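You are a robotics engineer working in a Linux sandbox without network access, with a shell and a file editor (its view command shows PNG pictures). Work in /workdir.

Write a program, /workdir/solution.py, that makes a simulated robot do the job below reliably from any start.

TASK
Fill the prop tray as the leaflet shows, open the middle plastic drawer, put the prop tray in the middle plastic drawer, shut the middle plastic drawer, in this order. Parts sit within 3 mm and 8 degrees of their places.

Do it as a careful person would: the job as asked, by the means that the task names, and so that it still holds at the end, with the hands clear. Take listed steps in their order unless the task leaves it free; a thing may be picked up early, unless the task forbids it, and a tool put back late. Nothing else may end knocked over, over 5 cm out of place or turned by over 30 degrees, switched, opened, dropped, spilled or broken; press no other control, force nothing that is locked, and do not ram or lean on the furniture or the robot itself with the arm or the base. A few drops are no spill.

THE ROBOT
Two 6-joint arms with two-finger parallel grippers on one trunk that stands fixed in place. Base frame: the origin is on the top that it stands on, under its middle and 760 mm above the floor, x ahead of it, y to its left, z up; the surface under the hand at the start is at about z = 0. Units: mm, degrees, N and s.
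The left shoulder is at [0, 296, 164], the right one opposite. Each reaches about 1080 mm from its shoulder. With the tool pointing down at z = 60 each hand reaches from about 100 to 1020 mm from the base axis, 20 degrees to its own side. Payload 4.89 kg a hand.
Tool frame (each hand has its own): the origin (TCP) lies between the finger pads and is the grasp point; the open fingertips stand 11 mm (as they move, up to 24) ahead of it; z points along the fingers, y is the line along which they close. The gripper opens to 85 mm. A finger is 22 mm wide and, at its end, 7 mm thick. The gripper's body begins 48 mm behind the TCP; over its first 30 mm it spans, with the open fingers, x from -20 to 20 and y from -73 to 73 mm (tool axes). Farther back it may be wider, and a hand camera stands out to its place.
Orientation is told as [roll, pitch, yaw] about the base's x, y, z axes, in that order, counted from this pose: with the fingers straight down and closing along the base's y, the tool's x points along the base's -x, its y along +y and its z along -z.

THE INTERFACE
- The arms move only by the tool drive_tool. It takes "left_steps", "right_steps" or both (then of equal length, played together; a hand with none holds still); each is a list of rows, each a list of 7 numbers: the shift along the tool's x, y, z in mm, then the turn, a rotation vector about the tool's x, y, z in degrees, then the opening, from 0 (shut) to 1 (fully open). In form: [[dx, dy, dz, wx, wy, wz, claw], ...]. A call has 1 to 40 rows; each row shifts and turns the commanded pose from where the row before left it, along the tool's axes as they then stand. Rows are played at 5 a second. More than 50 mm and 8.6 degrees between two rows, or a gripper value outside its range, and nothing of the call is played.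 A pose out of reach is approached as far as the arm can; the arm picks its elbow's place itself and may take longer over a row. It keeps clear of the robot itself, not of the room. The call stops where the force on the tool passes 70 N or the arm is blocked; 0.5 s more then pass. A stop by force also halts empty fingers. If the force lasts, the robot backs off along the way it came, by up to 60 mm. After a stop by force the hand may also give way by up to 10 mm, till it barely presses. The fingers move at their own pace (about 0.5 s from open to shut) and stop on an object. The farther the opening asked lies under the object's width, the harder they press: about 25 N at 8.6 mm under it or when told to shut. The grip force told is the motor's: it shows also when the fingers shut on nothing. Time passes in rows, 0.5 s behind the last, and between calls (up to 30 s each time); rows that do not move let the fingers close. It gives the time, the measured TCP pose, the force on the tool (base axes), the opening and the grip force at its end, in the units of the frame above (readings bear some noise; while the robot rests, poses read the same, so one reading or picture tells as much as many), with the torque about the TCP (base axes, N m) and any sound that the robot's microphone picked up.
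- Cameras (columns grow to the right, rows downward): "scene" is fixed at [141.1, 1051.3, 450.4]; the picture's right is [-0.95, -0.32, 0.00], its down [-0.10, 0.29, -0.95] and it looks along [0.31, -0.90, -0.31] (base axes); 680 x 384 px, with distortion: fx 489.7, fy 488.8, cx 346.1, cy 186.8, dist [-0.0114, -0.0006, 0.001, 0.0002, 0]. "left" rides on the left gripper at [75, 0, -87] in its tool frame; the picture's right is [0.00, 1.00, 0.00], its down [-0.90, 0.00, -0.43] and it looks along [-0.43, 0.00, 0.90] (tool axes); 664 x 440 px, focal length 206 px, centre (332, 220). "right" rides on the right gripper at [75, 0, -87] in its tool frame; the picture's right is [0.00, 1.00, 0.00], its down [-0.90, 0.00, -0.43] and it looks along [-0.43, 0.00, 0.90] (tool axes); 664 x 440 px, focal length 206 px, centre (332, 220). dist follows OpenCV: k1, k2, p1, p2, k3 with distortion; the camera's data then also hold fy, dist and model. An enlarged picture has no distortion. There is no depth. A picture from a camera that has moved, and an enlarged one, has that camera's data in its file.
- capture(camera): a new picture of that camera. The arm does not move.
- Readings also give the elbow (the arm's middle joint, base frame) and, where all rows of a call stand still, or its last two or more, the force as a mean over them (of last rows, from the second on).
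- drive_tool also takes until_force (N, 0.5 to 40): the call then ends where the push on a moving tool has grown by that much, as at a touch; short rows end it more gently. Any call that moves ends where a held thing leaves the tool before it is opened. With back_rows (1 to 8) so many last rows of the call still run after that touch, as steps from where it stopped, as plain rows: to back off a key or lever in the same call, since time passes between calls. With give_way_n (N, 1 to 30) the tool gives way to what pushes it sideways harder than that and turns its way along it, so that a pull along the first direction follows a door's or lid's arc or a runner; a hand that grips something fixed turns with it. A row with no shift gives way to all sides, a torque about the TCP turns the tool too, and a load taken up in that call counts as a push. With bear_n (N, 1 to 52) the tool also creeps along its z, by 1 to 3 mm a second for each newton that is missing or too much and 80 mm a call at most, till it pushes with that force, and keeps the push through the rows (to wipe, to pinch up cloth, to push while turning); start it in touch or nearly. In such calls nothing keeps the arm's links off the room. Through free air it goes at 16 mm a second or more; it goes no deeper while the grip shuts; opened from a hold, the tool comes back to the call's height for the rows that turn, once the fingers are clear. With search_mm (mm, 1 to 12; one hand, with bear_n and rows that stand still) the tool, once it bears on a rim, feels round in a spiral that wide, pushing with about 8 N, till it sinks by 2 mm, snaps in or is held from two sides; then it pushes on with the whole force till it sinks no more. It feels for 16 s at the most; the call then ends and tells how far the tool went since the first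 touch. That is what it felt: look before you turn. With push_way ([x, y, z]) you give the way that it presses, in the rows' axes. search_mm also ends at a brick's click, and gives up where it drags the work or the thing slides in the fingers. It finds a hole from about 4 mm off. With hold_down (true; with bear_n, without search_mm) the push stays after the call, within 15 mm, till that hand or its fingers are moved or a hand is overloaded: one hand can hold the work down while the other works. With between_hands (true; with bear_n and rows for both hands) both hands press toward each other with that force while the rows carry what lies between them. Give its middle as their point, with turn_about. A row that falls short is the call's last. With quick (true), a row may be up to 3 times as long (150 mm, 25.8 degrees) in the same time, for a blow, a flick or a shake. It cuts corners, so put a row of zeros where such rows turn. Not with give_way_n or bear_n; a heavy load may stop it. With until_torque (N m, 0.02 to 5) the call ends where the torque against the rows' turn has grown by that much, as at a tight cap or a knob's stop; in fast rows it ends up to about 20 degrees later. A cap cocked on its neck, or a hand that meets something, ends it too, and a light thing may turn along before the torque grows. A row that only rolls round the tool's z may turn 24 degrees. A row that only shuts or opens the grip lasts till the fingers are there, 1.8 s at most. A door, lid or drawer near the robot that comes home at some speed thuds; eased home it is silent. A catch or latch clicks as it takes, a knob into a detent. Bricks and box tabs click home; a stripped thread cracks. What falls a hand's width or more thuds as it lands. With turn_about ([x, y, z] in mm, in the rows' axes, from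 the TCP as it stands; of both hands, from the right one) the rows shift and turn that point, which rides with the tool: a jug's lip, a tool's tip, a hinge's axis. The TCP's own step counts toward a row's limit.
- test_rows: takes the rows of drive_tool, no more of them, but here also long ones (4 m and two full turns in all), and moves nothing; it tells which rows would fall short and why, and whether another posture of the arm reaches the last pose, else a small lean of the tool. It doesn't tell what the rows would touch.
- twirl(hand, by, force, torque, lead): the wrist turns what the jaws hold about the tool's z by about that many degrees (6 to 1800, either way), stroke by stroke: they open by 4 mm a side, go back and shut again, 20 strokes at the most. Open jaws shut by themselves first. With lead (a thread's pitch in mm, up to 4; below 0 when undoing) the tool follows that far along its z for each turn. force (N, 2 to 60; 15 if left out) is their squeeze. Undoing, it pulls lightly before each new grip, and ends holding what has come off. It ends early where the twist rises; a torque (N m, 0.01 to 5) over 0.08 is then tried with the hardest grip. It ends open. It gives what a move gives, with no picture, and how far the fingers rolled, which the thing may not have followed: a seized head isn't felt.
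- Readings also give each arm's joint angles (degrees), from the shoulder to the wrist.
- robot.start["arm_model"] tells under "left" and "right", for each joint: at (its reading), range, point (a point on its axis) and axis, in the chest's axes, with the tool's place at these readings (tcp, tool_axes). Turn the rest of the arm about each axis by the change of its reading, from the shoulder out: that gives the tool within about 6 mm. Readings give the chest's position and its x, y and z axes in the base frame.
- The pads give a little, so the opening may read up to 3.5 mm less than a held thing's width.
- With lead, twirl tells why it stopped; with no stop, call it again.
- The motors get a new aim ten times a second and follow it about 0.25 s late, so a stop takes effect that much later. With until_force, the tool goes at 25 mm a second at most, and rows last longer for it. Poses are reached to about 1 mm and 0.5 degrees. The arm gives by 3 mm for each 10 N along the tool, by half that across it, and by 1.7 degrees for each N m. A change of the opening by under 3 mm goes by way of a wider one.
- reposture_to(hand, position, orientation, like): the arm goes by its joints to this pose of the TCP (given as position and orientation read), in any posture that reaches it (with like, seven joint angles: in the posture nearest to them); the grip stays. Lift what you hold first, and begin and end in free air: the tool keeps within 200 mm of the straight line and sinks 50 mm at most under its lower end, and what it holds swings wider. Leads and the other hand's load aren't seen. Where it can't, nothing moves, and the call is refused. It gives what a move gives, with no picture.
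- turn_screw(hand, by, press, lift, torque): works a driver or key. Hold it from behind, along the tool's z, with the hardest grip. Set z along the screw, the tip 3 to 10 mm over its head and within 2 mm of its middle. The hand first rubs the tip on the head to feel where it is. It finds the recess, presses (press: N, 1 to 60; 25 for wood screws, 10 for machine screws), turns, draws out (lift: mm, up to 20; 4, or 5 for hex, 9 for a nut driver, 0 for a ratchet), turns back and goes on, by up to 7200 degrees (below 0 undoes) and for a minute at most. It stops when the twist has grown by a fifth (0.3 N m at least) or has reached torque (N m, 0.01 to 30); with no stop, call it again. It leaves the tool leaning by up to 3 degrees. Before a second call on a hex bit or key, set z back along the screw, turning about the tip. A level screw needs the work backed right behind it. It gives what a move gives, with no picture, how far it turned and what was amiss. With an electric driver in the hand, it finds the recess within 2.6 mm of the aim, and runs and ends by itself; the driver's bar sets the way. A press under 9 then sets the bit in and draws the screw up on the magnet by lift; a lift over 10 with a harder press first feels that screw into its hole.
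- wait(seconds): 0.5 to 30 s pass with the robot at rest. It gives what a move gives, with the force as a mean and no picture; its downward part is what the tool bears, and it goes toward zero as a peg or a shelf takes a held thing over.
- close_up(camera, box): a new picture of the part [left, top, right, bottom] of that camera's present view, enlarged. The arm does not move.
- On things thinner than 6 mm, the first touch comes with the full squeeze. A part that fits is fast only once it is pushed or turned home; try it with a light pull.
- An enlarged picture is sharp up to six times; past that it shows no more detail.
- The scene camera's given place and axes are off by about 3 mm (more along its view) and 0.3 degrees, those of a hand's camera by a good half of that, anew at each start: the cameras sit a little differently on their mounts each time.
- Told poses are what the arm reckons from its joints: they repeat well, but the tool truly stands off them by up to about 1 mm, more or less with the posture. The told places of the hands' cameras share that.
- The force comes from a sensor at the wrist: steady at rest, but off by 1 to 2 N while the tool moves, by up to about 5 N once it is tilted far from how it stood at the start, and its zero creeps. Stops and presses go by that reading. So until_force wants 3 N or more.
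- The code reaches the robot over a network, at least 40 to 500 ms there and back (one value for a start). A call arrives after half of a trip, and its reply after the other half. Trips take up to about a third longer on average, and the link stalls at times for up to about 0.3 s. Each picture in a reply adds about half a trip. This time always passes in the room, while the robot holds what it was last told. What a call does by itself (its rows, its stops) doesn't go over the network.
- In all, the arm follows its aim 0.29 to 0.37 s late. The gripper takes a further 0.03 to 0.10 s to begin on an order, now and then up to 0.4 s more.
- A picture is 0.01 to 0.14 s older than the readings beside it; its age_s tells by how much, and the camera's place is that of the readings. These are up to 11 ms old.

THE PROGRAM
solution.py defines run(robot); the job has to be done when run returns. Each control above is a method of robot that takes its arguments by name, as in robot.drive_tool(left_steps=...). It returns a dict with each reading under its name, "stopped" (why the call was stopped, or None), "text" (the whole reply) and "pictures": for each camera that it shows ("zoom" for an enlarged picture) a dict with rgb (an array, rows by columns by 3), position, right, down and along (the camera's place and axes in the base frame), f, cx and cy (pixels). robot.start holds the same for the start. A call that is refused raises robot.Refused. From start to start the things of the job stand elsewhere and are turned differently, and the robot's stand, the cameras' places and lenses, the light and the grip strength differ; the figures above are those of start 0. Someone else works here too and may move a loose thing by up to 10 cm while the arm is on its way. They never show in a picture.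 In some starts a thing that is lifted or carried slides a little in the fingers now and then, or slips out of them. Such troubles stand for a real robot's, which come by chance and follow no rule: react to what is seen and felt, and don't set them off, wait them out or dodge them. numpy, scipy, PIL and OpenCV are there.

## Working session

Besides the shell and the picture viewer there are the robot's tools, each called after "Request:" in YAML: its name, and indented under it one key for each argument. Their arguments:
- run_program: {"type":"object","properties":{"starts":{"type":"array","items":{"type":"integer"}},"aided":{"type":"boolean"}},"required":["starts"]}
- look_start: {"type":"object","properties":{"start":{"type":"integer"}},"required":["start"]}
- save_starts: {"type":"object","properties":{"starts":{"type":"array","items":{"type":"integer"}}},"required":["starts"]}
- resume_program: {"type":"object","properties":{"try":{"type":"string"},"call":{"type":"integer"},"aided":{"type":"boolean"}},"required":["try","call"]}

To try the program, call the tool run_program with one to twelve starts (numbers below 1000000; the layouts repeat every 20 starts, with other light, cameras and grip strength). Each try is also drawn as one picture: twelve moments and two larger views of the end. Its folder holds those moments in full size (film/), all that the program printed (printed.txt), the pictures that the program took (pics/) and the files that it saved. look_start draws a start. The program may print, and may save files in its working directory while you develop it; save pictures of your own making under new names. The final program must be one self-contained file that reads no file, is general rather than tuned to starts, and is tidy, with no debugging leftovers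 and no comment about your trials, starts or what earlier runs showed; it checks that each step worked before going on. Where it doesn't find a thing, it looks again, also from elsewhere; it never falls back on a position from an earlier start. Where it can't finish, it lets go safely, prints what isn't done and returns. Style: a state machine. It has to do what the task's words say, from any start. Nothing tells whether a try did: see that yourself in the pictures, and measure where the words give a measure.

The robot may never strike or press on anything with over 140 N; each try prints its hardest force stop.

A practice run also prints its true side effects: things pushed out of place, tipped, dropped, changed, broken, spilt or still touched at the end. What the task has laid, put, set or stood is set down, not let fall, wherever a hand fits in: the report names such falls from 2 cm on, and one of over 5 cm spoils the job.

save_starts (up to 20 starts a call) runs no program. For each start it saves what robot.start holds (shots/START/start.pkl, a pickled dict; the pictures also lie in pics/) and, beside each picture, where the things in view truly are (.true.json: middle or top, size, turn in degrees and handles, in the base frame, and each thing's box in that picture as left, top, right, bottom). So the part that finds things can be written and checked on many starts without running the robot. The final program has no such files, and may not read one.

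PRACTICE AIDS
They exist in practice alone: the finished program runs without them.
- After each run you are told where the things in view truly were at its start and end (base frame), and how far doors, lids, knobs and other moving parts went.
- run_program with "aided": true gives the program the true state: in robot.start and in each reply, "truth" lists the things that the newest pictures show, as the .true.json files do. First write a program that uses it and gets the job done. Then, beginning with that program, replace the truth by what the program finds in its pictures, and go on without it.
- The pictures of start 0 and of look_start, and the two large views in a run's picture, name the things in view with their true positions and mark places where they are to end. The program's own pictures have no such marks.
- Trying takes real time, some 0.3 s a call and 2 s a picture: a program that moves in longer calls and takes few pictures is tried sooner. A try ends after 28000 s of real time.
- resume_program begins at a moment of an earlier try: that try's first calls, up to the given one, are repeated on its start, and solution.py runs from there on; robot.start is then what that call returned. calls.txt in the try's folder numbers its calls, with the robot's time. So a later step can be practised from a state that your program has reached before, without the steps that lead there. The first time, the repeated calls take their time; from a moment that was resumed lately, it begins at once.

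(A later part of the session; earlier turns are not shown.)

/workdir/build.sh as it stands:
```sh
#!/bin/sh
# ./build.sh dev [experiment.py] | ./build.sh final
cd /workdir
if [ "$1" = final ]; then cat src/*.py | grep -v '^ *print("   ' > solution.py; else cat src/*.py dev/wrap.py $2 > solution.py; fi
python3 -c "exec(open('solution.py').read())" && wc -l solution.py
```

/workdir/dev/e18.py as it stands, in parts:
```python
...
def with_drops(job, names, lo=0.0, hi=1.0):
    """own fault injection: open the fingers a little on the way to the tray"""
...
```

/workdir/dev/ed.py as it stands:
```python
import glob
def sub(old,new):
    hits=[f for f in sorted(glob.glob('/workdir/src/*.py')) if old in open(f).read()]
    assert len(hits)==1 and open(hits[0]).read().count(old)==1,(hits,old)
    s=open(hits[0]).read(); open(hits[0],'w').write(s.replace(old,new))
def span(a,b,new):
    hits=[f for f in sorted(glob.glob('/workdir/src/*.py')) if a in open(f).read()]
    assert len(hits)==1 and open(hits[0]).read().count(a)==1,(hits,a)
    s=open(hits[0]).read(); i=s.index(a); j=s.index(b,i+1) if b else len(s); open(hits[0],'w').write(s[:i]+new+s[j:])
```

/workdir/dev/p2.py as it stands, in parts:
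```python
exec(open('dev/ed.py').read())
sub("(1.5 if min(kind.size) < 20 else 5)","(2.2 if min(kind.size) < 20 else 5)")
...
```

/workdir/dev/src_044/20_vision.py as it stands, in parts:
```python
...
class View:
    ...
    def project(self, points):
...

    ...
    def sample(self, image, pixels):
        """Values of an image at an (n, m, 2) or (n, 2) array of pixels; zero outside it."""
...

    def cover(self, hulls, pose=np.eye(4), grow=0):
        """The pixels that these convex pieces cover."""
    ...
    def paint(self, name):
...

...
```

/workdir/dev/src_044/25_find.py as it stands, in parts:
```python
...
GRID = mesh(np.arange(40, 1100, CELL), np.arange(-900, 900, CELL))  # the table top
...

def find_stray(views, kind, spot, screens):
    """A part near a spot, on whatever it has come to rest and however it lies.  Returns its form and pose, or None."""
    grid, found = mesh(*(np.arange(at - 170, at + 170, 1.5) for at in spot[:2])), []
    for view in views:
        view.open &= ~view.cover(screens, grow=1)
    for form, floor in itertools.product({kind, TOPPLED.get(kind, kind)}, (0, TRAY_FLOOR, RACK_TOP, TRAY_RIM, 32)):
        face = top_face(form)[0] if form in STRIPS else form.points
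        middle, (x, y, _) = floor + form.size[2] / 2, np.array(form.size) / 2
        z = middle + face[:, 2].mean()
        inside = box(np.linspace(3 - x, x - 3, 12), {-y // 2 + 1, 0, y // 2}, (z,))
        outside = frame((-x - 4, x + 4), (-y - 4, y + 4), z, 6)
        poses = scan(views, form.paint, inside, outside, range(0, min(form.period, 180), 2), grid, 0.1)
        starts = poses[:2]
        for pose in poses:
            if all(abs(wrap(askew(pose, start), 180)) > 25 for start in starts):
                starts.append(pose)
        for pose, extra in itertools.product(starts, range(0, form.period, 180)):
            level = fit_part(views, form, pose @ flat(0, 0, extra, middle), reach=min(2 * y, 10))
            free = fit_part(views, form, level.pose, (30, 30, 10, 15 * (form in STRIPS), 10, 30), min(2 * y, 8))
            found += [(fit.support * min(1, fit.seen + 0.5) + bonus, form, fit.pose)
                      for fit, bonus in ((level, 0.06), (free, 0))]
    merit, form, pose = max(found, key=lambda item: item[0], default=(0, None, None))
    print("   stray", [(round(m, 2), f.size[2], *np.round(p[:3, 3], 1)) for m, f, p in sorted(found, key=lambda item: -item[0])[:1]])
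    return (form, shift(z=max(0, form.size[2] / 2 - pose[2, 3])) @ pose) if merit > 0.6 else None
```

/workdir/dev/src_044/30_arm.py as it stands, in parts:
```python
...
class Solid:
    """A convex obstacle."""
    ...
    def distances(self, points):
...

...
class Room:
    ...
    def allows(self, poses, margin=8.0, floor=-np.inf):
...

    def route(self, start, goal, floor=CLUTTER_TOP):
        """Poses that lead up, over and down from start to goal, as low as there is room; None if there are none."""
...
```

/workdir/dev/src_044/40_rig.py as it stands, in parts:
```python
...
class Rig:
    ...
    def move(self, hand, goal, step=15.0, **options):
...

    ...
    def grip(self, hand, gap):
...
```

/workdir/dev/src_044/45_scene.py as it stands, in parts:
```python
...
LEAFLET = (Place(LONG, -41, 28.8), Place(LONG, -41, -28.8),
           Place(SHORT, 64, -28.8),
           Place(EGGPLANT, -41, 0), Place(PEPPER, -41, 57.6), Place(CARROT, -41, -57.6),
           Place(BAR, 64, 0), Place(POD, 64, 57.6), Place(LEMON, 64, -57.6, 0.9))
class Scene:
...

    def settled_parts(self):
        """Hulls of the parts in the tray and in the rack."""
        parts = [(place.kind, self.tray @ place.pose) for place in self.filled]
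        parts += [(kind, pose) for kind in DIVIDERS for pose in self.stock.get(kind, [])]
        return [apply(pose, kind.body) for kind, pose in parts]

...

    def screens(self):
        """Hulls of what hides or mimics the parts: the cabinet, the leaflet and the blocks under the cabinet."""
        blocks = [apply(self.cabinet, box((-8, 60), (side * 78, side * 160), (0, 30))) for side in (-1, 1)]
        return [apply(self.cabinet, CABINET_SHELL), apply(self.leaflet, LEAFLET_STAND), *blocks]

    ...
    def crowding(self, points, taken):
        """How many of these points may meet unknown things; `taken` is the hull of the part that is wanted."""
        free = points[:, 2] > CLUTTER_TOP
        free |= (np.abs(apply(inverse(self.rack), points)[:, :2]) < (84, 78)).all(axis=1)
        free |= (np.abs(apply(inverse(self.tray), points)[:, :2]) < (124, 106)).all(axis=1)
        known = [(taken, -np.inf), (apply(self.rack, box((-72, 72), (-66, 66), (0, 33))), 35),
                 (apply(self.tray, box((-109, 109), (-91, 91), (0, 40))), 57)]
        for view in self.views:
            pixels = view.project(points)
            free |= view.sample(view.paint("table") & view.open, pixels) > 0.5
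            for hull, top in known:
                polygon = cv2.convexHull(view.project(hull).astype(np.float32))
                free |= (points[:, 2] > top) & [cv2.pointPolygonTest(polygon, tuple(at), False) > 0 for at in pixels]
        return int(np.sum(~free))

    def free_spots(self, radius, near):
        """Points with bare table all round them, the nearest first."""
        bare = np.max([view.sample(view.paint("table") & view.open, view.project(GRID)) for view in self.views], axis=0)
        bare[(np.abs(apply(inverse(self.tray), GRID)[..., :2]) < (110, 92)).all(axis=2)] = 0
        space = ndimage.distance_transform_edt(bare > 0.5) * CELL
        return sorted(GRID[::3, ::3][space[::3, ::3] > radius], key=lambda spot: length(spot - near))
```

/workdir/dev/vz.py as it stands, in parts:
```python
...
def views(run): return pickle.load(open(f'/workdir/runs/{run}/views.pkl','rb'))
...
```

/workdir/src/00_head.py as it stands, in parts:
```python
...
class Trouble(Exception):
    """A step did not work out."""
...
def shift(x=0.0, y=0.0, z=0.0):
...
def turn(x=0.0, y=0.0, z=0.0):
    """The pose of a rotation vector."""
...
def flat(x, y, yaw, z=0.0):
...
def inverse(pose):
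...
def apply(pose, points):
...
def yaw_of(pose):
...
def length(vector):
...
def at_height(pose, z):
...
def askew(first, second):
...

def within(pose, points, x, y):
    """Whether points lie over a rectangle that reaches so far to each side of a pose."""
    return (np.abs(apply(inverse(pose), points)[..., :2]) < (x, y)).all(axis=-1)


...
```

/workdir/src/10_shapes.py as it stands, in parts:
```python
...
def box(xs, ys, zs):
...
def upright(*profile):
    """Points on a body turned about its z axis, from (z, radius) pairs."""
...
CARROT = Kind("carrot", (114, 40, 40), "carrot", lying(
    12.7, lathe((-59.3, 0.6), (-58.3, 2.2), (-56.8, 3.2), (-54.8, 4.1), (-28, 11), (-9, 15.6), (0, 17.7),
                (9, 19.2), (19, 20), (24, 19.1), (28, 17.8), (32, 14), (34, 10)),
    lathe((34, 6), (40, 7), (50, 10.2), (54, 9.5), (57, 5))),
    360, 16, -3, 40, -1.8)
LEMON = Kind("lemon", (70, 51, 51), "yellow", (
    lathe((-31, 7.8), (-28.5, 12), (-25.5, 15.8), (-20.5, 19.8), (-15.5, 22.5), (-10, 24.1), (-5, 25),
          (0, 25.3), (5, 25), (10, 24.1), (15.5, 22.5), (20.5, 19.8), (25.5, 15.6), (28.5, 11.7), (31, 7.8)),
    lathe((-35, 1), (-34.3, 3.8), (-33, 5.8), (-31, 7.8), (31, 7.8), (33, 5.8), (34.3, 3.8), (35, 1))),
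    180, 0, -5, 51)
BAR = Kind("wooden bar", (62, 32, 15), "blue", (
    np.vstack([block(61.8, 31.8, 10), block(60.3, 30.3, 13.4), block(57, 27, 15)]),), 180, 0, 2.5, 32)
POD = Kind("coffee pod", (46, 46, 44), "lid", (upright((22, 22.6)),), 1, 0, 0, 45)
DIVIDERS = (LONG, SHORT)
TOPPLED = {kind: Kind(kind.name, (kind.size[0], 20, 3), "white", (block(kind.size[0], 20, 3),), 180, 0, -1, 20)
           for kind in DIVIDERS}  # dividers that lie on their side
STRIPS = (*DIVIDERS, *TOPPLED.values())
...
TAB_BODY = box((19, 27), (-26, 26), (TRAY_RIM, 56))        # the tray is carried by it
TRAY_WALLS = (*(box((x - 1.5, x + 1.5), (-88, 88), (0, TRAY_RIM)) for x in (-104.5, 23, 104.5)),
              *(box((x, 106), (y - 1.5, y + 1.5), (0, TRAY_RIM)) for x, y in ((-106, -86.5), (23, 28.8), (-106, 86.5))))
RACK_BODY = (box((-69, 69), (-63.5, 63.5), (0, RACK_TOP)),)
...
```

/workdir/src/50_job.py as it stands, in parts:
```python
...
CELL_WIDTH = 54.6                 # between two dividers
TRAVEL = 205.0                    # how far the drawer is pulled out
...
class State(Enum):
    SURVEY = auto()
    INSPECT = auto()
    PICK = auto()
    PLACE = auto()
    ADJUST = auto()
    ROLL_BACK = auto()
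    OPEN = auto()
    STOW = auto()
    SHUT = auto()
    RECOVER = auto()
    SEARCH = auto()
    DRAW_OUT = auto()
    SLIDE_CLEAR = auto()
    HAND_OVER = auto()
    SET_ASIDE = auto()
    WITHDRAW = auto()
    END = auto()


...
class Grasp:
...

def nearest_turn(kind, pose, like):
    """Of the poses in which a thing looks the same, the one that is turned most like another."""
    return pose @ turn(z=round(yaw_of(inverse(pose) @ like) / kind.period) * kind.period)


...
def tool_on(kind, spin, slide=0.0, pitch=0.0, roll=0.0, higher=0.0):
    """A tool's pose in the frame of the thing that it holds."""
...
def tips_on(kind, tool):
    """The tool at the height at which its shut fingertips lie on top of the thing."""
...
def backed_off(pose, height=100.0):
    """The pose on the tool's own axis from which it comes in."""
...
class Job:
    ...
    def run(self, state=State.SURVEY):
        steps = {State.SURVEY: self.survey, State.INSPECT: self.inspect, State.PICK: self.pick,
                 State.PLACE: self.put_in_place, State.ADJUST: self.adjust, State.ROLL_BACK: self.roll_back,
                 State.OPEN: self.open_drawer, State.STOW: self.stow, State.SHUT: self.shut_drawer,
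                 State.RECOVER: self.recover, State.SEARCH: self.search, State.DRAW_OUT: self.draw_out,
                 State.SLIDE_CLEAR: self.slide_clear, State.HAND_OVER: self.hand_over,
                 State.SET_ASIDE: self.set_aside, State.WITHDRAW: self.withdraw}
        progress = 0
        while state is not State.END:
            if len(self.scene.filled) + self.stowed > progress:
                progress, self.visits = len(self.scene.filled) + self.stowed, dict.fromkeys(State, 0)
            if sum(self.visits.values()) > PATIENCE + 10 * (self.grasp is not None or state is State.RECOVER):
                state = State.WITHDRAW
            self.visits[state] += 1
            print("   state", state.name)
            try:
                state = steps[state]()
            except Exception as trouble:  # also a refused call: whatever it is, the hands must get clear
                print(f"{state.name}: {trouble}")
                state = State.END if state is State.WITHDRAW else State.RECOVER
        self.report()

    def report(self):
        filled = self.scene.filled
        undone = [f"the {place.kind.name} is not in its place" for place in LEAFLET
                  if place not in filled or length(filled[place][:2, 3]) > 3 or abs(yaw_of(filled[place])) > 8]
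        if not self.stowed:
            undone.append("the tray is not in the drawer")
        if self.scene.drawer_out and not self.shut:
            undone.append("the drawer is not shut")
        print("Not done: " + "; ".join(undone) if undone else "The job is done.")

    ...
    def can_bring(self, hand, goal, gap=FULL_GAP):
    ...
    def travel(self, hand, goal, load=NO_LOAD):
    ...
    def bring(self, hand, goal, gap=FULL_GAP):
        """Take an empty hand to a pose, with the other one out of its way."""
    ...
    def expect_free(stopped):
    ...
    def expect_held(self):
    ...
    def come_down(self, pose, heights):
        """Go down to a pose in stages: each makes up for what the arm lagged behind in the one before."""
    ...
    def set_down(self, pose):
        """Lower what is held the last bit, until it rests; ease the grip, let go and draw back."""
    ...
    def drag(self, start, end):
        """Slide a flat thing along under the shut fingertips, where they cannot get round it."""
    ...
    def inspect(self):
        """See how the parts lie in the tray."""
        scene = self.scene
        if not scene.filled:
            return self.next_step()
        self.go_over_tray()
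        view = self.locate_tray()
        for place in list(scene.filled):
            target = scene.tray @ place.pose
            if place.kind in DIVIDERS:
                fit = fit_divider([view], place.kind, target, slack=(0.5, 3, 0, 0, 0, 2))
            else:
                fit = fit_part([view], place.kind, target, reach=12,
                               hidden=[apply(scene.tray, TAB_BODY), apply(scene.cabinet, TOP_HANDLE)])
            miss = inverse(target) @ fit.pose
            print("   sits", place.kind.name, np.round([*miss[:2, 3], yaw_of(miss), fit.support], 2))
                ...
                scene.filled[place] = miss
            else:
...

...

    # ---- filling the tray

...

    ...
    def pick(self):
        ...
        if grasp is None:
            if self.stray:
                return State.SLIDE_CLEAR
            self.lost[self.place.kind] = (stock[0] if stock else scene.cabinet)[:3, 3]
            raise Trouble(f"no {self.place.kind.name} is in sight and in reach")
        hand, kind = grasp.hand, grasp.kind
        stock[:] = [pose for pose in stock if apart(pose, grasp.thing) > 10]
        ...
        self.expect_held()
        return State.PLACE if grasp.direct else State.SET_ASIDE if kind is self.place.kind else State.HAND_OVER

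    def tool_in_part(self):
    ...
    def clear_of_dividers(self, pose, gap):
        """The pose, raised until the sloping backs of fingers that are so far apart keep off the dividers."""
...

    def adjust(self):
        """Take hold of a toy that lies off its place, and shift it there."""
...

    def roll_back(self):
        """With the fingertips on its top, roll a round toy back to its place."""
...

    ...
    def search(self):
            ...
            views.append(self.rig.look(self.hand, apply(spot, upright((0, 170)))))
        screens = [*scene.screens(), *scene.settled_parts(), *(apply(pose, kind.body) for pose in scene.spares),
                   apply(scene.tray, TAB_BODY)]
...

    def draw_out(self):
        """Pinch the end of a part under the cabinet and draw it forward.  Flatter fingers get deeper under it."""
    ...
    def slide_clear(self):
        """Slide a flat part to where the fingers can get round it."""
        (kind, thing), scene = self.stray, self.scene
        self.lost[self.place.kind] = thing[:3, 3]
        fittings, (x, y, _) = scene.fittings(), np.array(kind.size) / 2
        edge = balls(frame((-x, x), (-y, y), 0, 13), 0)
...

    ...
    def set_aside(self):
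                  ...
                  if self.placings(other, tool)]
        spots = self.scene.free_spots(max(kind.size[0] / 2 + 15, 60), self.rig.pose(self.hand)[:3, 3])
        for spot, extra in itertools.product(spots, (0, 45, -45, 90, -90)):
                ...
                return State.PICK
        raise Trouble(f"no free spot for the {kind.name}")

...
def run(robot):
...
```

```bash
cd /workdir && cat > dev/p3.py <<'EOF'
exec(open('dev/ed.py').read())
sub("def within(pose, points, x, y):","def lies_over(pose, points, x, y):")
sub('''        free |= (np.abs(apply(inverse(self.rack), points)[:, :2]) < (84, 78)).all(axis=1)
        free |= (np.abs(apply(inverse(self.tray), points)[:, :2]) < (124, 106)).all(axis=1)
''','''        free |= lies_over(self.rack, points, 84, 78) | lies_over(self.tray, points, 124, 106)
''')
span('''    def free_spots(self''','''        space = ndimage''','''    def free_spots(self, radius, near, taken):
        """Points with bare table all round them, the nearest first; `taken` are points where parts have come to lie."""
        bare = np.max([view.sample(view.paint("table") & view.open, view.project(GRID)) for view in self.views], axis=0)
        bare[lies_over(self.tray, GRID, 110, 92)] = 0
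        for point in taken:
            bare[lies_over(shift(*point), GRID, 60, 60)] = 0
''')
span('''    def settled_parts(self):''','''    def screens(self):''','''    def unfilled(self):
        return [place for place in LEAFLET if place not in self.filled]

    def settled_parts(self):
        """The kinds and hulls of the parts in the tray and in the rack."""
        parts = [(place.kind, self.tray @ place.pose @ miss) for place, miss in self.filled.items()]
        parts += [(kind, pose) for kind in DIVIDERS for pose in self.stock.get(kind, [])]
        return [(kind, apply(pose, kind.body)) for kind, pose in parts]

    def fittings(self):
        """The low obstacles whose shape is known: the tray and the rack, with what is in them."""
        return [Solid(*RACK_BODY, self.rack @ shift(z=-2)), *(Solid(hull) for _, hull in self.settled_parts()),
                *(Solid(wall, self.tray) for wall in (*TRAY_WALLS, TAB_BODY))]

    def in_the_way(self, kind, pose):
        """The place of the bulky toy that leaves the fingers the least room at a part in this pose, if any does."""
        middle = apply(pose, box(np.linspace(-0.3, 0.3, 5) * kind.size[0], (0,), (0,)))
        room = {place: Solid(place.kind.body, self.tray @ place.pose).distances(middle).min()
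                for place in self.filled if place.kind.width > 35}
        return min((place for place in room if room[place] < 25 + kind.width / 2), key=room.get, default=None)

''')
sub('''        if not scene.filled:
            return self.next_step()
''','''        if not scene.filled:
            return self.go_on()
''')
span('''        return self.next_step()

    def next_step(self):''','''    # ---- filling the tray''','''        return self.go_on()

    def next_task(self):
        """The state that is due and its place: what lies about in the tray comes first, then the leaflet's order."""
        scene = self.scene
        unfilled = [] if self.stowed else scene.unfilled()
        astray = [place for place in unfilled
                  if place.kind in self.lost and lies_over(scene.tray, self.lost[place.kind], 106, 88)]
        if astray:
            return State.SEARCH, next(place for place in astray if place.kind is astray[-1].kind)
        for place in LEAFLET:
            if place in unfilled:
                if place.kind in DIVIDERS and (toy := scene.in_the_way(place.kind, scene.tray @ place.pose)):
                    return State.UNLOAD, toy
                return State.SEARCH if place.kind in self.lost else State.PICK, place
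            miss, nudges = scene.filled.get(place, np.eye(4)), self.nudges[place]
            allowed = 2.6 if scene.drawer_out or nudges > 2 else 1.8
            if amiss(miss, allowed, 2.5 * allowed) and nudges < 6 and place.kind not in DIVIDERS:
                if not self.stowed or place.y == 0:  # in the drawer, open fingers fit the middle row alone
                    return State.ADJUST, place
                if place.kind in (CARROT, LEMON) and abs(miss[1, 3]) > 1.5:
                    return State.ROLL_BACK, place
        return State.SHUT if self.stowed else State.STOW if scene.drawer_out > TRAVEL - 10 else State.OPEN, LEAFLET[-1]

    def go_on(self):
        state, self.place = self.next_task()
        return state

    def is_due(self):
        return self.next_task() == (State.PICK, self.place)

''')
sub('''def nearest_turn(''','''def amiss(miss, distance, angle):
    return length(miss[:2, 3]) > distance or abs(yaw_of(miss)) > angle


def nearest_turn(''')
sub('''if place not in filled or length(filled[place][:2, 3]) > 3 or abs(yaw_of(filled[place])) > 8]''','''if place not in filled or amiss(filled[place], 3, 8)]''')
sub('''            if self.stray:
                return State.SLIDE_CLEAR
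            self.lost[self.place.kind] = (stock[0] if stock else scene.cabinet)[:3, 3]
''','''            if self.stray:
                return self.make_room()
            haunts = [*stock, scene.cabinet, scene.tray, scene.rack]
            self.lost[self.place.kind] = haunts[self.visits[State.SEARCH] % len(haunts)][:3, 3]
''')
sub('''        return State.PLACE if grasp.direct else State.SET_ASIDE if kind is self.place.kind else State.HAND_OVER
''','''        if grasp.direct and self.is_due():
            return State.PLACE
        return State.HAND_OVER if kind.size[2] < 5 else State.SET_ASIDE

    def make_room(self):
        """Choose how to get at a stray part that the fingers cannot get round."""
        self.lost[self.place.kind] = self.stray[1][:3, 3]
        toy = self.scene.in_the_way(*self.stray)
        if toy is None:
            return State.SLIDE_CLEAR
        self.place, self.stray = toy, None
        return State.UNLOAD
''')
sub('''        (kind, thing), scene = self.stray, self.scene
        self.lost[self.place.kind] = thing[:3, 3]
''','''        (kind, thing), scene = self.stray, self.scene
''')
span('''    def adjust(self):''','''    def roll_back(self):''','''    def cell_tool(self):
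        """The handier of the two ways to hold the part in its cell."""
        kind, above = self.place.kind, shift(z=62) @ self.scene.tray @ self.place.pose
        return min((tool_on(kind, spin) for spin in (0, 180)), key=lambda tool: (
            not self.can_bring(self.hand, above @ tool, kind.width + 6), askew(above @ tool, self.rig.pose(self.hand))))

    def lift_in_cell(self, pose):
        """Grip a toy over the dividers and lift it a little.  Returns the pose in which it was gripped."""
        pose = self.clear_of_dividers(pose, CELL_WIDTH)
        self.bring(self.hand, shift(z=62) @ pose, self.place.kind.width + 6)
        self.come_down(pose, (26, 0))
        self.rig.grip(self.hand, self.place.kind.width - 5)
        self.expect_free(self.rig.move(self.hand, shift(z=4) @ pose, 2))
        return pose

    def adjust(self):
        """Take hold of a toy that lies off its place, and shift it there."""
        self.nudges[self.place] += 1
        target, miss, tool = self.scene.tray @ self.place.pose, self.scene.filled[self.place], self.cell_tool()
        print("   adjust", self.place.kind.name, np.round([*miss[:2, 3], yaw_of(miss)], 1))
        if self.place.kind is BAR:
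            self.drag(target @ miss @ tips_on(BAR, tool), target @ tips_on(BAR, tool))
        else:
            start = self.lift_in_cell(target @ miss @ tool)
            end = at_height(target @ shift(y=self.place.offset) @ tool, start[2, 3])
            self.come_down(end, (4,))
            self.set_down(end)
        return State.INSPECT

    def unload(self):
        """Take a toy out again that leaves the fingers no room."""
        kind, thing = self.place.kind, self.scene.tray @ self.place.pose @ self.scene.filled[self.place]
        print("   unload", kind.name)
        pose = self.lift_in_cell(thing @ self.cell_tool())
        del self.scene.filled[self.place]
        self.grasp = Grasp(self.hand, kind, thing, inverse(thing) @ pose, kind.width, kind.width + 6)
        self.rig.grip(self.hand, 0)
        self.expect_free(self.rig.move(self.hand, backed_off(pose, 110), 8))
        self.expect_held()
        return State.SET_ASIDE

''')
sub('''    SET_ASIDE = auto()
''','''    UNLOAD = auto()
    SET_ASIDE = auto()
''')
sub('''                 State.SET_ASIDE: self.set_aside,''','''                 State.UNLOAD: self.unload, State.SET_ASIDE: self.set_aside,''')
span('''        screens = [*scene.screens(), *scene.settled_parts()''','''    def draw_out(self):''','''        parts = [*scene.settled_parts(), *((kind, apply(pose, kind.body)) for pose in scene.spares)]
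        screens = [*scene.screens(), *(hull for other, hull in parts if other.paint == kind.paint)]
        self.stray = find_stray(views, kind, spot[:3, 3], screens, [apply(scene.tray, TAB_BODY), *dict(parts).values()])
        for view in scene.views:
            view.open &= ~view.cover([upright((0, 150))], spot)
        scene.views = scene.views[:8] + scene.views[8:][-9:] + views
        if self.stray is None:
            return State.SURVEY
        target = scene.tray @ self.place.pose
        miss = inverse(target) @ nearest_turn(*self.stray, target)
        if (self.stray[0] is not kind or abs(miss[2, 3]) > 3 or miss[2, 2] < 0.99
                or amiss(miss, *((2, 2) if kind in DIVIDERS else (15, 25)))):
            return State.PICK
        scene.filled[self.place], self.stray = miss, None
        return self.go_on()

''')
sub("[apply(scene.tray, TAB_BODY), *dict(parts).values()])","\n                                [apply(scene.tray, TAB_BODY), *(hull for _, hull in parts)])")
sub("spot[:3, 3], screens, \n","spot[:3, 3], screens,\n")
sub('''def find_stray(views, kind, spot, screens):
    """A part near a spot, on whatever it has come to rest and however it lies.  Returns its form and pose, or None."""
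''','''def find_stray(views, kind, spot, screens, others):
    """The form and pose of a part near a spot, or None.  It may lie on, behind or beside the hulls of `others`."""
''')
sub('''        view.open &= ~view.cover(screens, grow=1)
''','''        shown = ndimage.binary_dilation(view.paint(kind.paint), iterations=8)
        view.open &= ~view.cover(screens, grow=1) & (shown | ~view.cover(others, grow=1))
''')
span('''        spots = self.scene.free_spots(''','''        raise Trouble(f"no free spot''','''        spots = self.scene.free_spots(max(kind.size[0] / 2 + 15, 60), self.rig.pose(self.hand)[:3, 3], self.lost.values())
        tilt = shift(z=1) @ turn(x=35) if kind is TOPPLED[BAR] else np.eye(4)  # from which it tips onto its face
        for spot, extra in itertools.product(spots, (0, 45, -45, 90, -90)):
            thing = flat(*spot[:2], yaw_of(grasp.thing) + extra, kind.size[2] / 2)
            pose = thing @ tilt @ grasp.tool
            if (room.allows([pose, shift(z=75) @ pose], 25)
                    and any(other.allows([thing @ tool, shift(z=110) @ thing @ tool], 25) for other, tool in proper)
                    and room.route(self.rig.aim[self.hand], shift(z=75) @ pose)):
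                self.travel(self.hand, shift(z=75) @ pose, grasp.load)
                self.come_down(pose, (30,))
                self.set_down(shift(z=-4) @ pose if kind in STRIPS else pose)
                if kind is self.place.kind and self.is_due():
                    self.stray = kind, thing
                    return State.PICK
                self.lost[self.place.kind] = spot
                return State.INSPECT
''')
EOF
python3 dev/p3.py && cat > dev/e20.py <<'EOF'
DROPS = ("long divider", "short divider", "wooden bar")
EOF
cat dev/e18.py >> dev/e20.py; ./build.sh dev dev/e20.py
```

```text
2066 solution.py
```

```bash
cd /workdir && cat >> dev/e20.py <<'EOF'

def experiment(job):
    with_drops(job, DROPS)
    go = job.go_on
    def go_on():
        s = go()
        return State.WITHDRAW if job.place.kind is POD else s
    job.go_on = go_on
    job.report = lambda: print("filled", len(job.scene.filled))
    job.run()
EOF
./build.sh dev dev/e20.py
```

```text
2076 solution.py
```

Request:
run_program:
  starts: [63,64,65,66,68,69]
  aided: true

```text
start 63: the program ran to its end; ended at 736 s after 359 calls; force stops 0; side effects: none; picture: runs/045_start63/film.png
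truly, at the start (base frame, mm): prop tray middle [290.0, -40.0, 28.0], turned -172.0 degrees; long divider middle [476.0, 4.0, 22.0], turned -92.0 degrees; long divider middle [521.0, 3.0, 22.0], turned -92.0 degrees; short divider middle [566.0, 1.0, 22.0], turned -92.0 degrees; toy carrot middle [287.0, -344.0, 20.0], turned -53.0 degrees; toy eggplant middle [254.0, -237.0, 16.0], turned -161.0 degrees; toy pepper middle [346.0, -478.0, 22.0], turned 112.0 degrees; toy lemon middle [485.0, -510.0, 25.0], turned 107.0 degrees; flat wooden bar middle [390.0, -192.0, 8.0], turned 115.0 degrees; coffee pod middle [609.0, -223.0, 22.0], turned 42.0 degrees; toy carrot middle [443.0, 194.0, 20.0], turned 25.0 degrees; toy eggplant middle [312.0, 186.0, 16.0], turned -134.0 degrees; toy lemon middle [385.0, 394.0, 25.0], turned -149.0 degrees; coffee pod middle [436.0, 283.0, 22.0], turned 87.0 degrees; middle plastic drawer middle [765.0, -529.0, 136.0], slid to 0.0 (shut 0.0, open 210.0); middle plastic drawer inside top [725.0, -504.0, 122.0], turned -123.0 degrees
truly, at the end (base frame, mm): prop tray middle [288.0, -40.0, 28.0], turned -172.0 degrees; long divider middle [325.0, -6.0, 14.0], turned -172.0 degrees; long divider middle [332.0, -63.0, 14.0], turned -172.0 degrees; short divider middle [221.0, -21.0, 14.0], turned -172.0 degrees; toy carrot middle [287.0, -344.0, 20.0], turned -53.0 degrees; toy eggplant middle [254.0, -237.0, 16.0], turned -161.0 degrees; toy pepper middle [337.0, -91.0, 26.0], turned -172.0 degrees; toy lemon middle [485.0, -510.0, 25.0], turned 107.0 degrees; flat wooden bar middle [225.0, -49.0, 12.0], turned -172.0 degrees; coffee pod middle [609.0, -223.0, 22.0], turned 42.0 degrees; toy carrot middle [321.0, 24.0, 24.0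], turned -173.0 degrees; toy eggplant middle [327.0, -33.0, 19.0], turned -169.0 degrees; toy lemon middle [385.0, 394.0, 25.0], turned -149.0 degrees; coffee pod middle [436.0, 283.0, 22.0], turned 87.0 degrees; middle plastic drawer middle [765.0, -529.0, 136.0], slid to 0.0 (shut 0.0, open 210.0); marker cap middle [453.0, -363.0, 10.0], turned -124.0 degrees
truly, parts that move: middle plastic drawer slides from 0 (shut) to 210 (open) mm: 0 at the start, 0 to 0 on the way, 0 at the end; top plastic drawer slides from 0 (shut) to 210 (open) mm: 0 at the start, 0 to 0 on the way, 0 at the end
PLACE: TEST DROP long divider at row 7 of 14
PICK: the long divider has slipped out
PLACE: the divider does not find its slot
PLACE: TEST DROP short divider at row 12 of 14
PLACE: TEST DROP wooden bar at row 11 of 13
PICK: stopped in row 9 (left hand): the force on the tool changed by as much as was asked; the commanded pose now lies on the row's line, as far along as the tool got
filled 7

start 64: the program ran to its end; ended at 480 s after 277 calls; force stops 0; side effects: none; picture: runs/045_start64/film.png
truly, at the start (base frame, mm): prop tray middle [251.0, -42.0, 28.0], turned 49.0 degrees; long divider middle [490.0, 76.0, 22.0], turned -89.0 degrees; long divider middle [535.0, 77.0, 22.0], turned -89.0 degrees; short divider middle [580.0, 77.0, 22.0], turned -89.0 degrees; toy carrot middle [342.0, -403.0, 20.0], turned 13.0 degrees; toy eggplant middle [354.0, -282.0, 16.0], turned -104.0 degrees; toy pepper middle [681.0, -215.0, 22.0], turned -8.0 degrees; toy lemon middle [464.0, -501.0, 25.0], turned 91.0 degrees; flat wooden bar middle [709.0, -39.0, 8.0], turned 177.0 degrees; coffee pod middle [520.0, -402.0, 22.0], turned 60.0 degrees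; toy carrot middle [265.0, 459.0, 20.0], turned -73.0 degrees; toy eggplant middle [402.0, 378.0, 16.0], turned 54.0 degrees; toy lemon middle [390.0, 194.0, 25.0], turned -87.0 degrees; coffee pod middle [533.0, 248.0, 22.0], turned -126.0 degrees; middle plastic drawer middle [804.0, -499.0, 136.0], slid to 0.0 (shut 0.0, open 210.0); middle plastic drawer inside top [765.0, -472.0, 122.0], turned -124.0 degrees
truly, at the end (base frame, mm): prop tray middle [245.0, -50.0, 28.0], turned 47.0 degrees; long divider middle [238.0, -99.0, 14.0], turned -133.0 degrees; long divider middle [196.0, -60.0, 14.0], turned -133.0 degrees; short divider middle [310.0, -23.0, 14.0], turned -133.0 degrees; toy carrot middle [259.0, -119.0, 24.0], turned 46.0 degrees; toy eggplant middle [217.0, -80.0, 20.0], turned 46.0 degrees; toy pepper middle [176.0, -40.0, 26.0], turned 47.0 degrees; toy lemon middle [464.0, -501.0, 25.0], turned 91.0 degrees; flat wooden bar middle [288.0, -4.0, 12.0], turned 46.0 degrees; coffee pod middle [520.0, -402.0, 22.0], turned 60.0 degrees; toy carrot middle [265.0, 459.0, 20.0], turned -73.0 degrees; toy eggplant middle [402.0, 378.0, 16.0], turned 54.0 degrees; toy lemon middle [390.0, 194.0, 25.0], turned -87.0 degrees; coffee pod middle [533.0, 248.0, 22.0], turned -126.0 degrees; middle plastic drawer middle [804.0, -499.0, 136.0], slid to 0.0 (shut 0.0, open 210.0); middle plastic drawer inside top [765.0, -472.0, 122.0], turned -124.0 degrees
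truly, parts that move: middle plastic drawer slides from 0 (shut) to 210 (open) mm: 0 at the start, 0 to 0 on the way, 0 at the end
PLACE: TEST DROP long divider at row 2 of 11
PLACE: TEST DROP short divider at row 10 of 12
PLACE: TEST DROP wooden bar at row 14 of 20
PICK: the fingers did not close on the wooden bar
filled 7

start 65: the program ran to its end; ended at 562 s after 307 calls; force stops 0; side effects: none; picture: runs/045_start65/film.png
truly, at the start (base frame, mm): prop tray middle [277.0, -7.0, 28.0], turned -132.0 degrees; long divider middle [458.0, 51.0, 22.0], turned -86.0 degrees; long divider middle [503.0, 54.0, 22.0], turned -86.0 degrees; short divider middle [548.0, 57.0, 22.0], turned -86.0 degrees; toy carrot middle [319.0, -376.0, 20.0], turned -4.0 degrees; toy eggplant middle [253.0, -190.0, 16.0], turned -16.0 degrees; toy pepper middle [584.0, -317.0, 22.0], turned -93.0 degrees; toy lemon middle [444.0, -429.0, 25.0], turned -179.0 degrees; flat wooden bar middle [581.0, -182.0, 8.0], turned -86.0 degrees; coffee pod middle [372.0, -261.0, 22.0], turned 126.0 degrees; toy carrot middle [361.0, 299.0, 20.0], turned 104.0 degrees; toy eggplant middle [468.0, 225.0, 16.0], turned 57.0 degrees; toy lemon middle [400.0, 493.0, 25.0], turned -75.0 degrees; coffee pod middle [248.0, 382.0, 22.0], turned -36.0 degrees; middle plastic drawer middle [748.0, -438.0, 136.0], slid to 0.0 (shut 0.0, open 210.0); middle plastic drawer inside top [711.0, -408.0, 122.0], turned -129.0 degrees
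truly, at the end (base frame, mm): prop tray middle [275.0, -10.0, 28.0], turned -132.0 degrees; long divider middle [282.0, 40.0, 14.0], turned -132.0 degrees; long divider middle [324.0, 2.0, 14.0], turned -132.0 degrees; short divider middle [211.0, -39.0, 14.0], turned -132.0 degrees; toy carrot middle [319.0, -376.0, 20.0], turned -4.0 degrees; toy eggplant middle [303.0, 19.0, 20.0], turned -132.0 degrees; toy pepper middle [346.0, -18.0, 26.0], turned -132.0 degrees; toy lemon middle [444.0, -429.0, 25.0], turned -179.0 degrees; flat wooden bar middle [232.0, -58.0, 12.0], turned -132.0 degrees; coffee pod middle [372.0, -261.0, 22.0], turned 126.0 degrees; toy carrot middle [260.0, 58.0, 24.0], turned -131.0 degrees; toy eggplant middle [468.0, 225.0, 16.0], turned 57.0 degrees; toy lemon middle [400.0, 493.0, 25.0], turned -75.0 degrees; coffee pod middle [248.0, 382.0, 22.0], turned -36.0 degrees; middle plastic drawer middle [748.0, -438.0, 136.0], slid to 0.0 (shut 0.0, open 210.0); middle plastic drawer inside top [711.0, -408.0, 122.0], turned -129.0 degrees
truly, parts that move: middle plastic drawer slides from 0 (shut) to 210 (open) mm: 0 at the start, 0 to 0 on the way, 0 at the end
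PLACE: TEST DROP long divider at row 2 of 9
PLACE: TEST DROP short divider at row 4 of 10
PLACE: TEST DROP wooden bar at row 10 of 13
filled 7

start 66: the program ran to its end; ended at 524 s after 276 calls; force stops 0; side effects: none; picture: runs/045_start66/film.png
truly, at the start (base frame, mm): prop tray middle [251.0, 74.0, 28.0], turned -57.0 degrees; long divider middle [454.0, 66.0, 22.0], turned -75.0 degrees; long divider middle [498.0, 77.0, 22.0], turned -75.0 degrees; short divider middle [541.0, 89.0, 22.0], turned -75.0 degrees; toy carrot middle [248.0, -282.0, 20.0], turned 98.0 degrees; toy eggplant middle [353.0, -167.0, 16.0], turned -57.0 degrees; toy pepper middle [579.0, -305.0, 22.0], turned -106.0 degrees; toy lemon middle [375.0, -400.0, 25.0], turned 46.0 degrees; flat wooden bar middle [643.0, -147.0, 8.0], turned -76.0 degrees; coffee pod middle [575.0, -134.0, 22.0], turned -2.0 degrees; toy carrot middle [241.0, 316.0, 20.0], turned -75.0 degrees; toy eggplant middle [448.0, 324.0, 16.0], turned -94.0 degrees; toy lemon middle [329.0, 294.0, 25.0], turned -102.0 degrees; coffee pod middle [303.0, 447.0, 22.0], turned 101.0 degrees; middle plastic drawer middle [807.0, -458.0, 136.0], slid to 0.0 (shut 0.0, open 210.0); middle plastic drawer inside top [788.0, -414.0, 122.0], turned -157.0 degrees
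truly, at the end (base frame, mm): prop tray middle [254.0, 80.0, 28.0], turned -57.0 degrees; long divider middle [207.0, 98.0, 14.0], turned -57.0 degrees; long divider middle [255.0, 129.0, 14.0], turned 124.0 degrees; short divider middle [264.0, 11.0, 14.0], turned -56.0 degrees; toy carrot middle [183.0, 82.0, 24.0], turned -57.0 degrees; toy eggplant middle [231.0, 114.0, 20.0], turned -57.0 degrees; toy pepper middle [280.0, 145.0, 26.0], turned -56.0 degrees; toy lemon middle [375.0, -400.0, 25.0], turned 46.0 degrees; flat wooden bar middle [288.0, 26.0, 12.0], turned -57.0 degrees; coffee pod middle [575.0, -134.0, 22.0], turned -2.0 degrees; toy carrot middle [241.0, 316.0, 20.0], turned -75.0 degrees; toy eggplant middle [448.0, 324.0, 16.0], turned -94.0 degrees; toy lemon middle [329.0, 294.0, 25.0], turned -102.0 degrees; coffee pod middle [303.0, 447.0, 22.0], turned 101.0 degrees; middle plastic drawer middle [807.0, -458.0, 136.0], slid to 0.0 (shut 0.0, open 210.0); middle plastic drawer inside top [788.0, -414.0, 122.0], turned -157.0 degrees
truly, parts that move: middle plastic drawer slides from 0 (shut) to 210 (open) mm: 0 at the start, 0 to 0 on the way, 0 at the end
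PLACE: TEST DROP long divider at row 9 of 11
PLACE: TEST DROP short divider at row 3 of 12
PICK: stopped in row 12 (right hand): the force on the tool changed by as much as was asked; the commanded pose now lies on the row's line, as far along as the tool got
PLACE: TEST DROP wooden bar at row 11 of 15
filled 7

start 68: the program ran to its end; ended at 461 s after 253 calls; force stops 0; side effects: screwdriver small was pushed out of place; picture: runs/045_start68/film.png
truly, at the start (base frame, mm): prop tray middle [300.0, 5.0, 28.0], turned -114.0 degrees; long divider middle [473.0, 50.0, 22.0], turned -91.0 degrees; long divider middle [518.0, 49.0, 22.0], turned -91.0 degrees; short divider middle [563.0, 48.0, 22.0], turned -91.0 degrees; toy carrot middle [381.0, -275.0, 20.0], turned -20.0 degrees; toy eggplant middle [259.0, -252.0, 16.0], turned 91.0 degrees; toy pepper middle [631.0, -277.0, 22.0], turned -107.0 degrees; toy lemon middle [249.0, -355.0, 25.0], turned 139.0 degrees; flat wooden bar middle [587.0, -166.0, 8.0], turned -14.0 degrees; coffee pod middle [458.0, -413.0, 22.0], turned 67.0 degrees; toy carrot middle [420.0, 297.0, 20.0], turned 179.0 degrees; toy eggplant middle [390.0, 201.0, 16.0], turned -162.0 degrees; toy lemon middle [445.0, 411.0, 25.0], turned 14.0 degrees; coffee pod middle [317.0, 340.0, 22.0], turned -112.0 degrees; middle plastic drawer middle [747.0, -453.0, 136.0], slid to 0.0 (shut 0.0, open 210.0); middle plastic drawer inside top [724.0, -411.0, 122.0], turned -151.0 degrees
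truly, at the end (base frame, mm): prop tray middle [302.0, -1.0, 28.0], turned -114.0 degrees; long divider middle [293.0, 48.0, 14.0], turned -114.0 degrees; long divider middle [344.0, 25.0, 14.0], turned -114.0 degrees; short divider middle [250.0, -48.0, 14.0], turned -114.0 degrees; toy carrot middle [381.0, -275.0, 20.0], turned -20.0 degrees; toy eggplant middle [319.0, 35.0, 20.0], turned -115.0 degrees; toy pepper middle [372.0, 12.0, 26.0], turned -114.0 degrees; toy lemon middle [249.0, -355.0, 25.0], turned 139.0 degrees; flat wooden bar middle [277.0, -60.0, 12.0], turned -115.0 degrees; coffee pod middle [458.0, -413.0, 22.0], turned 67.0 degrees; toy carrot middle [267.0, 60.0, 24.0], turned -114.0 degrees; toy eggplant middle [390.0, 201.0, 16.0], turned -162.0 degrees; toy lemon middle [445.0, 411.0, 25.0], turned 14.0 degrees; coffee pod middle [317.0, 340.0, 22.0], turned -112.0 degrees; middle plastic drawer middle [747.0, -453.0, 136.0], slid to 0.0 (shut 0.0, open 210.0); middle plastic drawer inside top [724.0, -411.0, 122.0], turned -151.0 degrees
truly, parts that move: middle plastic drawer slides from 0 (shut) to 210 (open) mm: 0 at the start, 0 to 0 on the way, 0 at the end
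PLACE: TEST DROP long divider at row 2 of 9
PLACE: TEST DROP short divider at row 2 of 10
PLACE: TEST DROP wooden bar at row 3 of 14
filled 7

start 69: the program ran to its end; ended at 464 s after 208 calls; force stops 0; side effects: none; picture: runs/045_start69/film.png
truly, at the start (base frame, mm): prop tray middle [288.0, -20.0, 28.0], turned -20.0 degrees; long divider middle [460.0, 32.0, 22.0], turned -92.0 degrees; long divider middle [505.0, 31.0, 22.0], turned -92.0 degrees; short divider middle [550.0, 30.0, 22.0], turned -92.0 degrees; toy carrot middle [368.0, -301.0, 20.0], turned -104.0 degrees; toy eggplant middle [256.0, -417.0, 16.0], turned -71.0 degrees; toy pepper middle [539.0, -465.0, 22.0], turned 90.0 degrees; toy lemon middle [405.0, -497.0, 25.0], turned -129.0 degrees; flat wooden bar middle [628.0, -182.0, 8.0], turned 42.0 degrees; coffee pod middle [678.0, -267.0, 22.0], turned 176.0 degrees; toy carrot middle [525.0, 209.0, 20.0], turned 15.0 degrees; toy eggplant middle [268.0, 212.0, 16.0], turned 86.0 degrees; toy lemon middle [488.0, 342.0, 25.0], turned -142.0 degrees; coffee pod middle [352.0, 146.0, 22.0], turned -105.0 degrees; middle plastic drawer middle [803.0, -537.0, 136.0], slid to 0.0 (shut 0.0, open 210.0); middle plastic drawer inside top [772.0, -501.0, 122.0], turned -139.0 degrees
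truly, at the end (base frame, mm): prop tray middle [288.0, -20.0, 28.0], turned -20.0 degrees; long divider middle [463.0, 33.0, 22.0], turned -94.0 degrees; long divider middle [354.0, 135.0, 54.0], turned -180.0 degrees; short divider middle [552.0, 28.0, 22.0], turned -94.0 degrees; toy carrot middle [368.0, -301.0, 20.0], turned -104.0 degrees; toy eggplant middle [256.0, -417.0, 16.0], turned -71.0 degrees; toy pepper middle [539.0, -465.0, 22.0], turned 90.0 degrees; toy lemon middle [405.0, -497.0, 25.0], turned -129.0 degrees; flat wooden bar middle [628.0, -182.0, 8.0], turned 42.0 degrees; coffee pod middle [678.0, -267.0, 22.0], turned 176.0 degrees; toy carrot middle [525.0, 209.0, 20.0], turned 15.0 degrees; toy eggplant middle [268.0, 212.0, 16.0], turned 86.0 degrees; toy lemon middle [488.0, 342.0, 25.0], turned -142.0 degrees; coffee pod middle [353.0, 146.0, 22.0], turned -105.0 degrees; middle plastic drawer middle [803.0, -537.0, 136.0], slid to 0.0 (shut 0.0, open 210.0); middle plastic drawer inside top [772.0, -501.0, 122.0], turned -139.0 degrees
truly, parts that move: middle plastic drawer slides from 0 (shut) to 210 (open) mm: 0 at the start, 0 to 0 on the way, 0 at the end
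asked; the commanded pose now lies on the row's line, as far along as the tool got
SET_ASIDE: stopped in row 9 (left hand): the force on the tool changed by as much as was asked; the commanded pose now lies on the row's line, as far along as the tool got
SET_ASIDE: stopped in row 8 (left hand): the force on the tool changed by as much as was asked; the commanded pose now lies on the row's line, as far along as the tool got
SET_ASIDE: stopped in row 8 (left hand): the force on the tool changed by as much as was asked; the commanded pose now lies on the row's line, as far along as the tool got
SET_ASIDE: stopped in row 8 (left hand): the force on the tool changed by as much as was asked; the commanded pose now lies on the row's line, as far along as the tool got
SET_ASIDE: stopped in row 9 (left hand): the force on the tool changed by as much as was asked; the commanded pose now lies on the row's line, as far along as the tool got
SET_ASIDE: stopped in row 9 (left hand): the force on the tool changed by as much as was asked; the commanded pose now lies on the row's line, as far along as the tool got
SET_ASIDE: stopped in row 8 (left hand): the force on the tool changed by as much as was asked; the commanded pose now lies on the row's line, as far along as the tool got
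SET_ASIDE: stopped in row 9 (left hand): the force on the tool changed by as much as was asked; the commanded pose now lies on the row's line, as far along as the tool got
SET_ASIDE: stopped in row 8 (left hand): the force on the tool changed by as much as was asked; the commanded pose now lies on the row's line, as far along as the tool got
SET_ASIDE: stopped in row 8 (left hand): the force on the tool changed by as much as was asked; the commanded pose now lies on the row's line, as far along as the tool got
SET_ASIDE: stopped in row 8 (left hand): the force on the tool changed by as much as was asked; the commanded pose now lies on the row's line, as far along as the tool got
SET_ASIDE: stopped in row 8 (left hand): the force on the tool changed by as much as was asked; the commanded pose now lies on the row's line, as far along as the tool got
SET_ASIDE: stopped in row 9 (left hand): the force on the tool changed by as much as was asked; the commanded pose now lies on the row's line, as far along as the tool got
SET_ASIDE: stopped in row 8 (left hand): the force on the tool changed by as much as was asked; the commanded pose now lies on the row's line, as far along as the tool got
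filled 0
```

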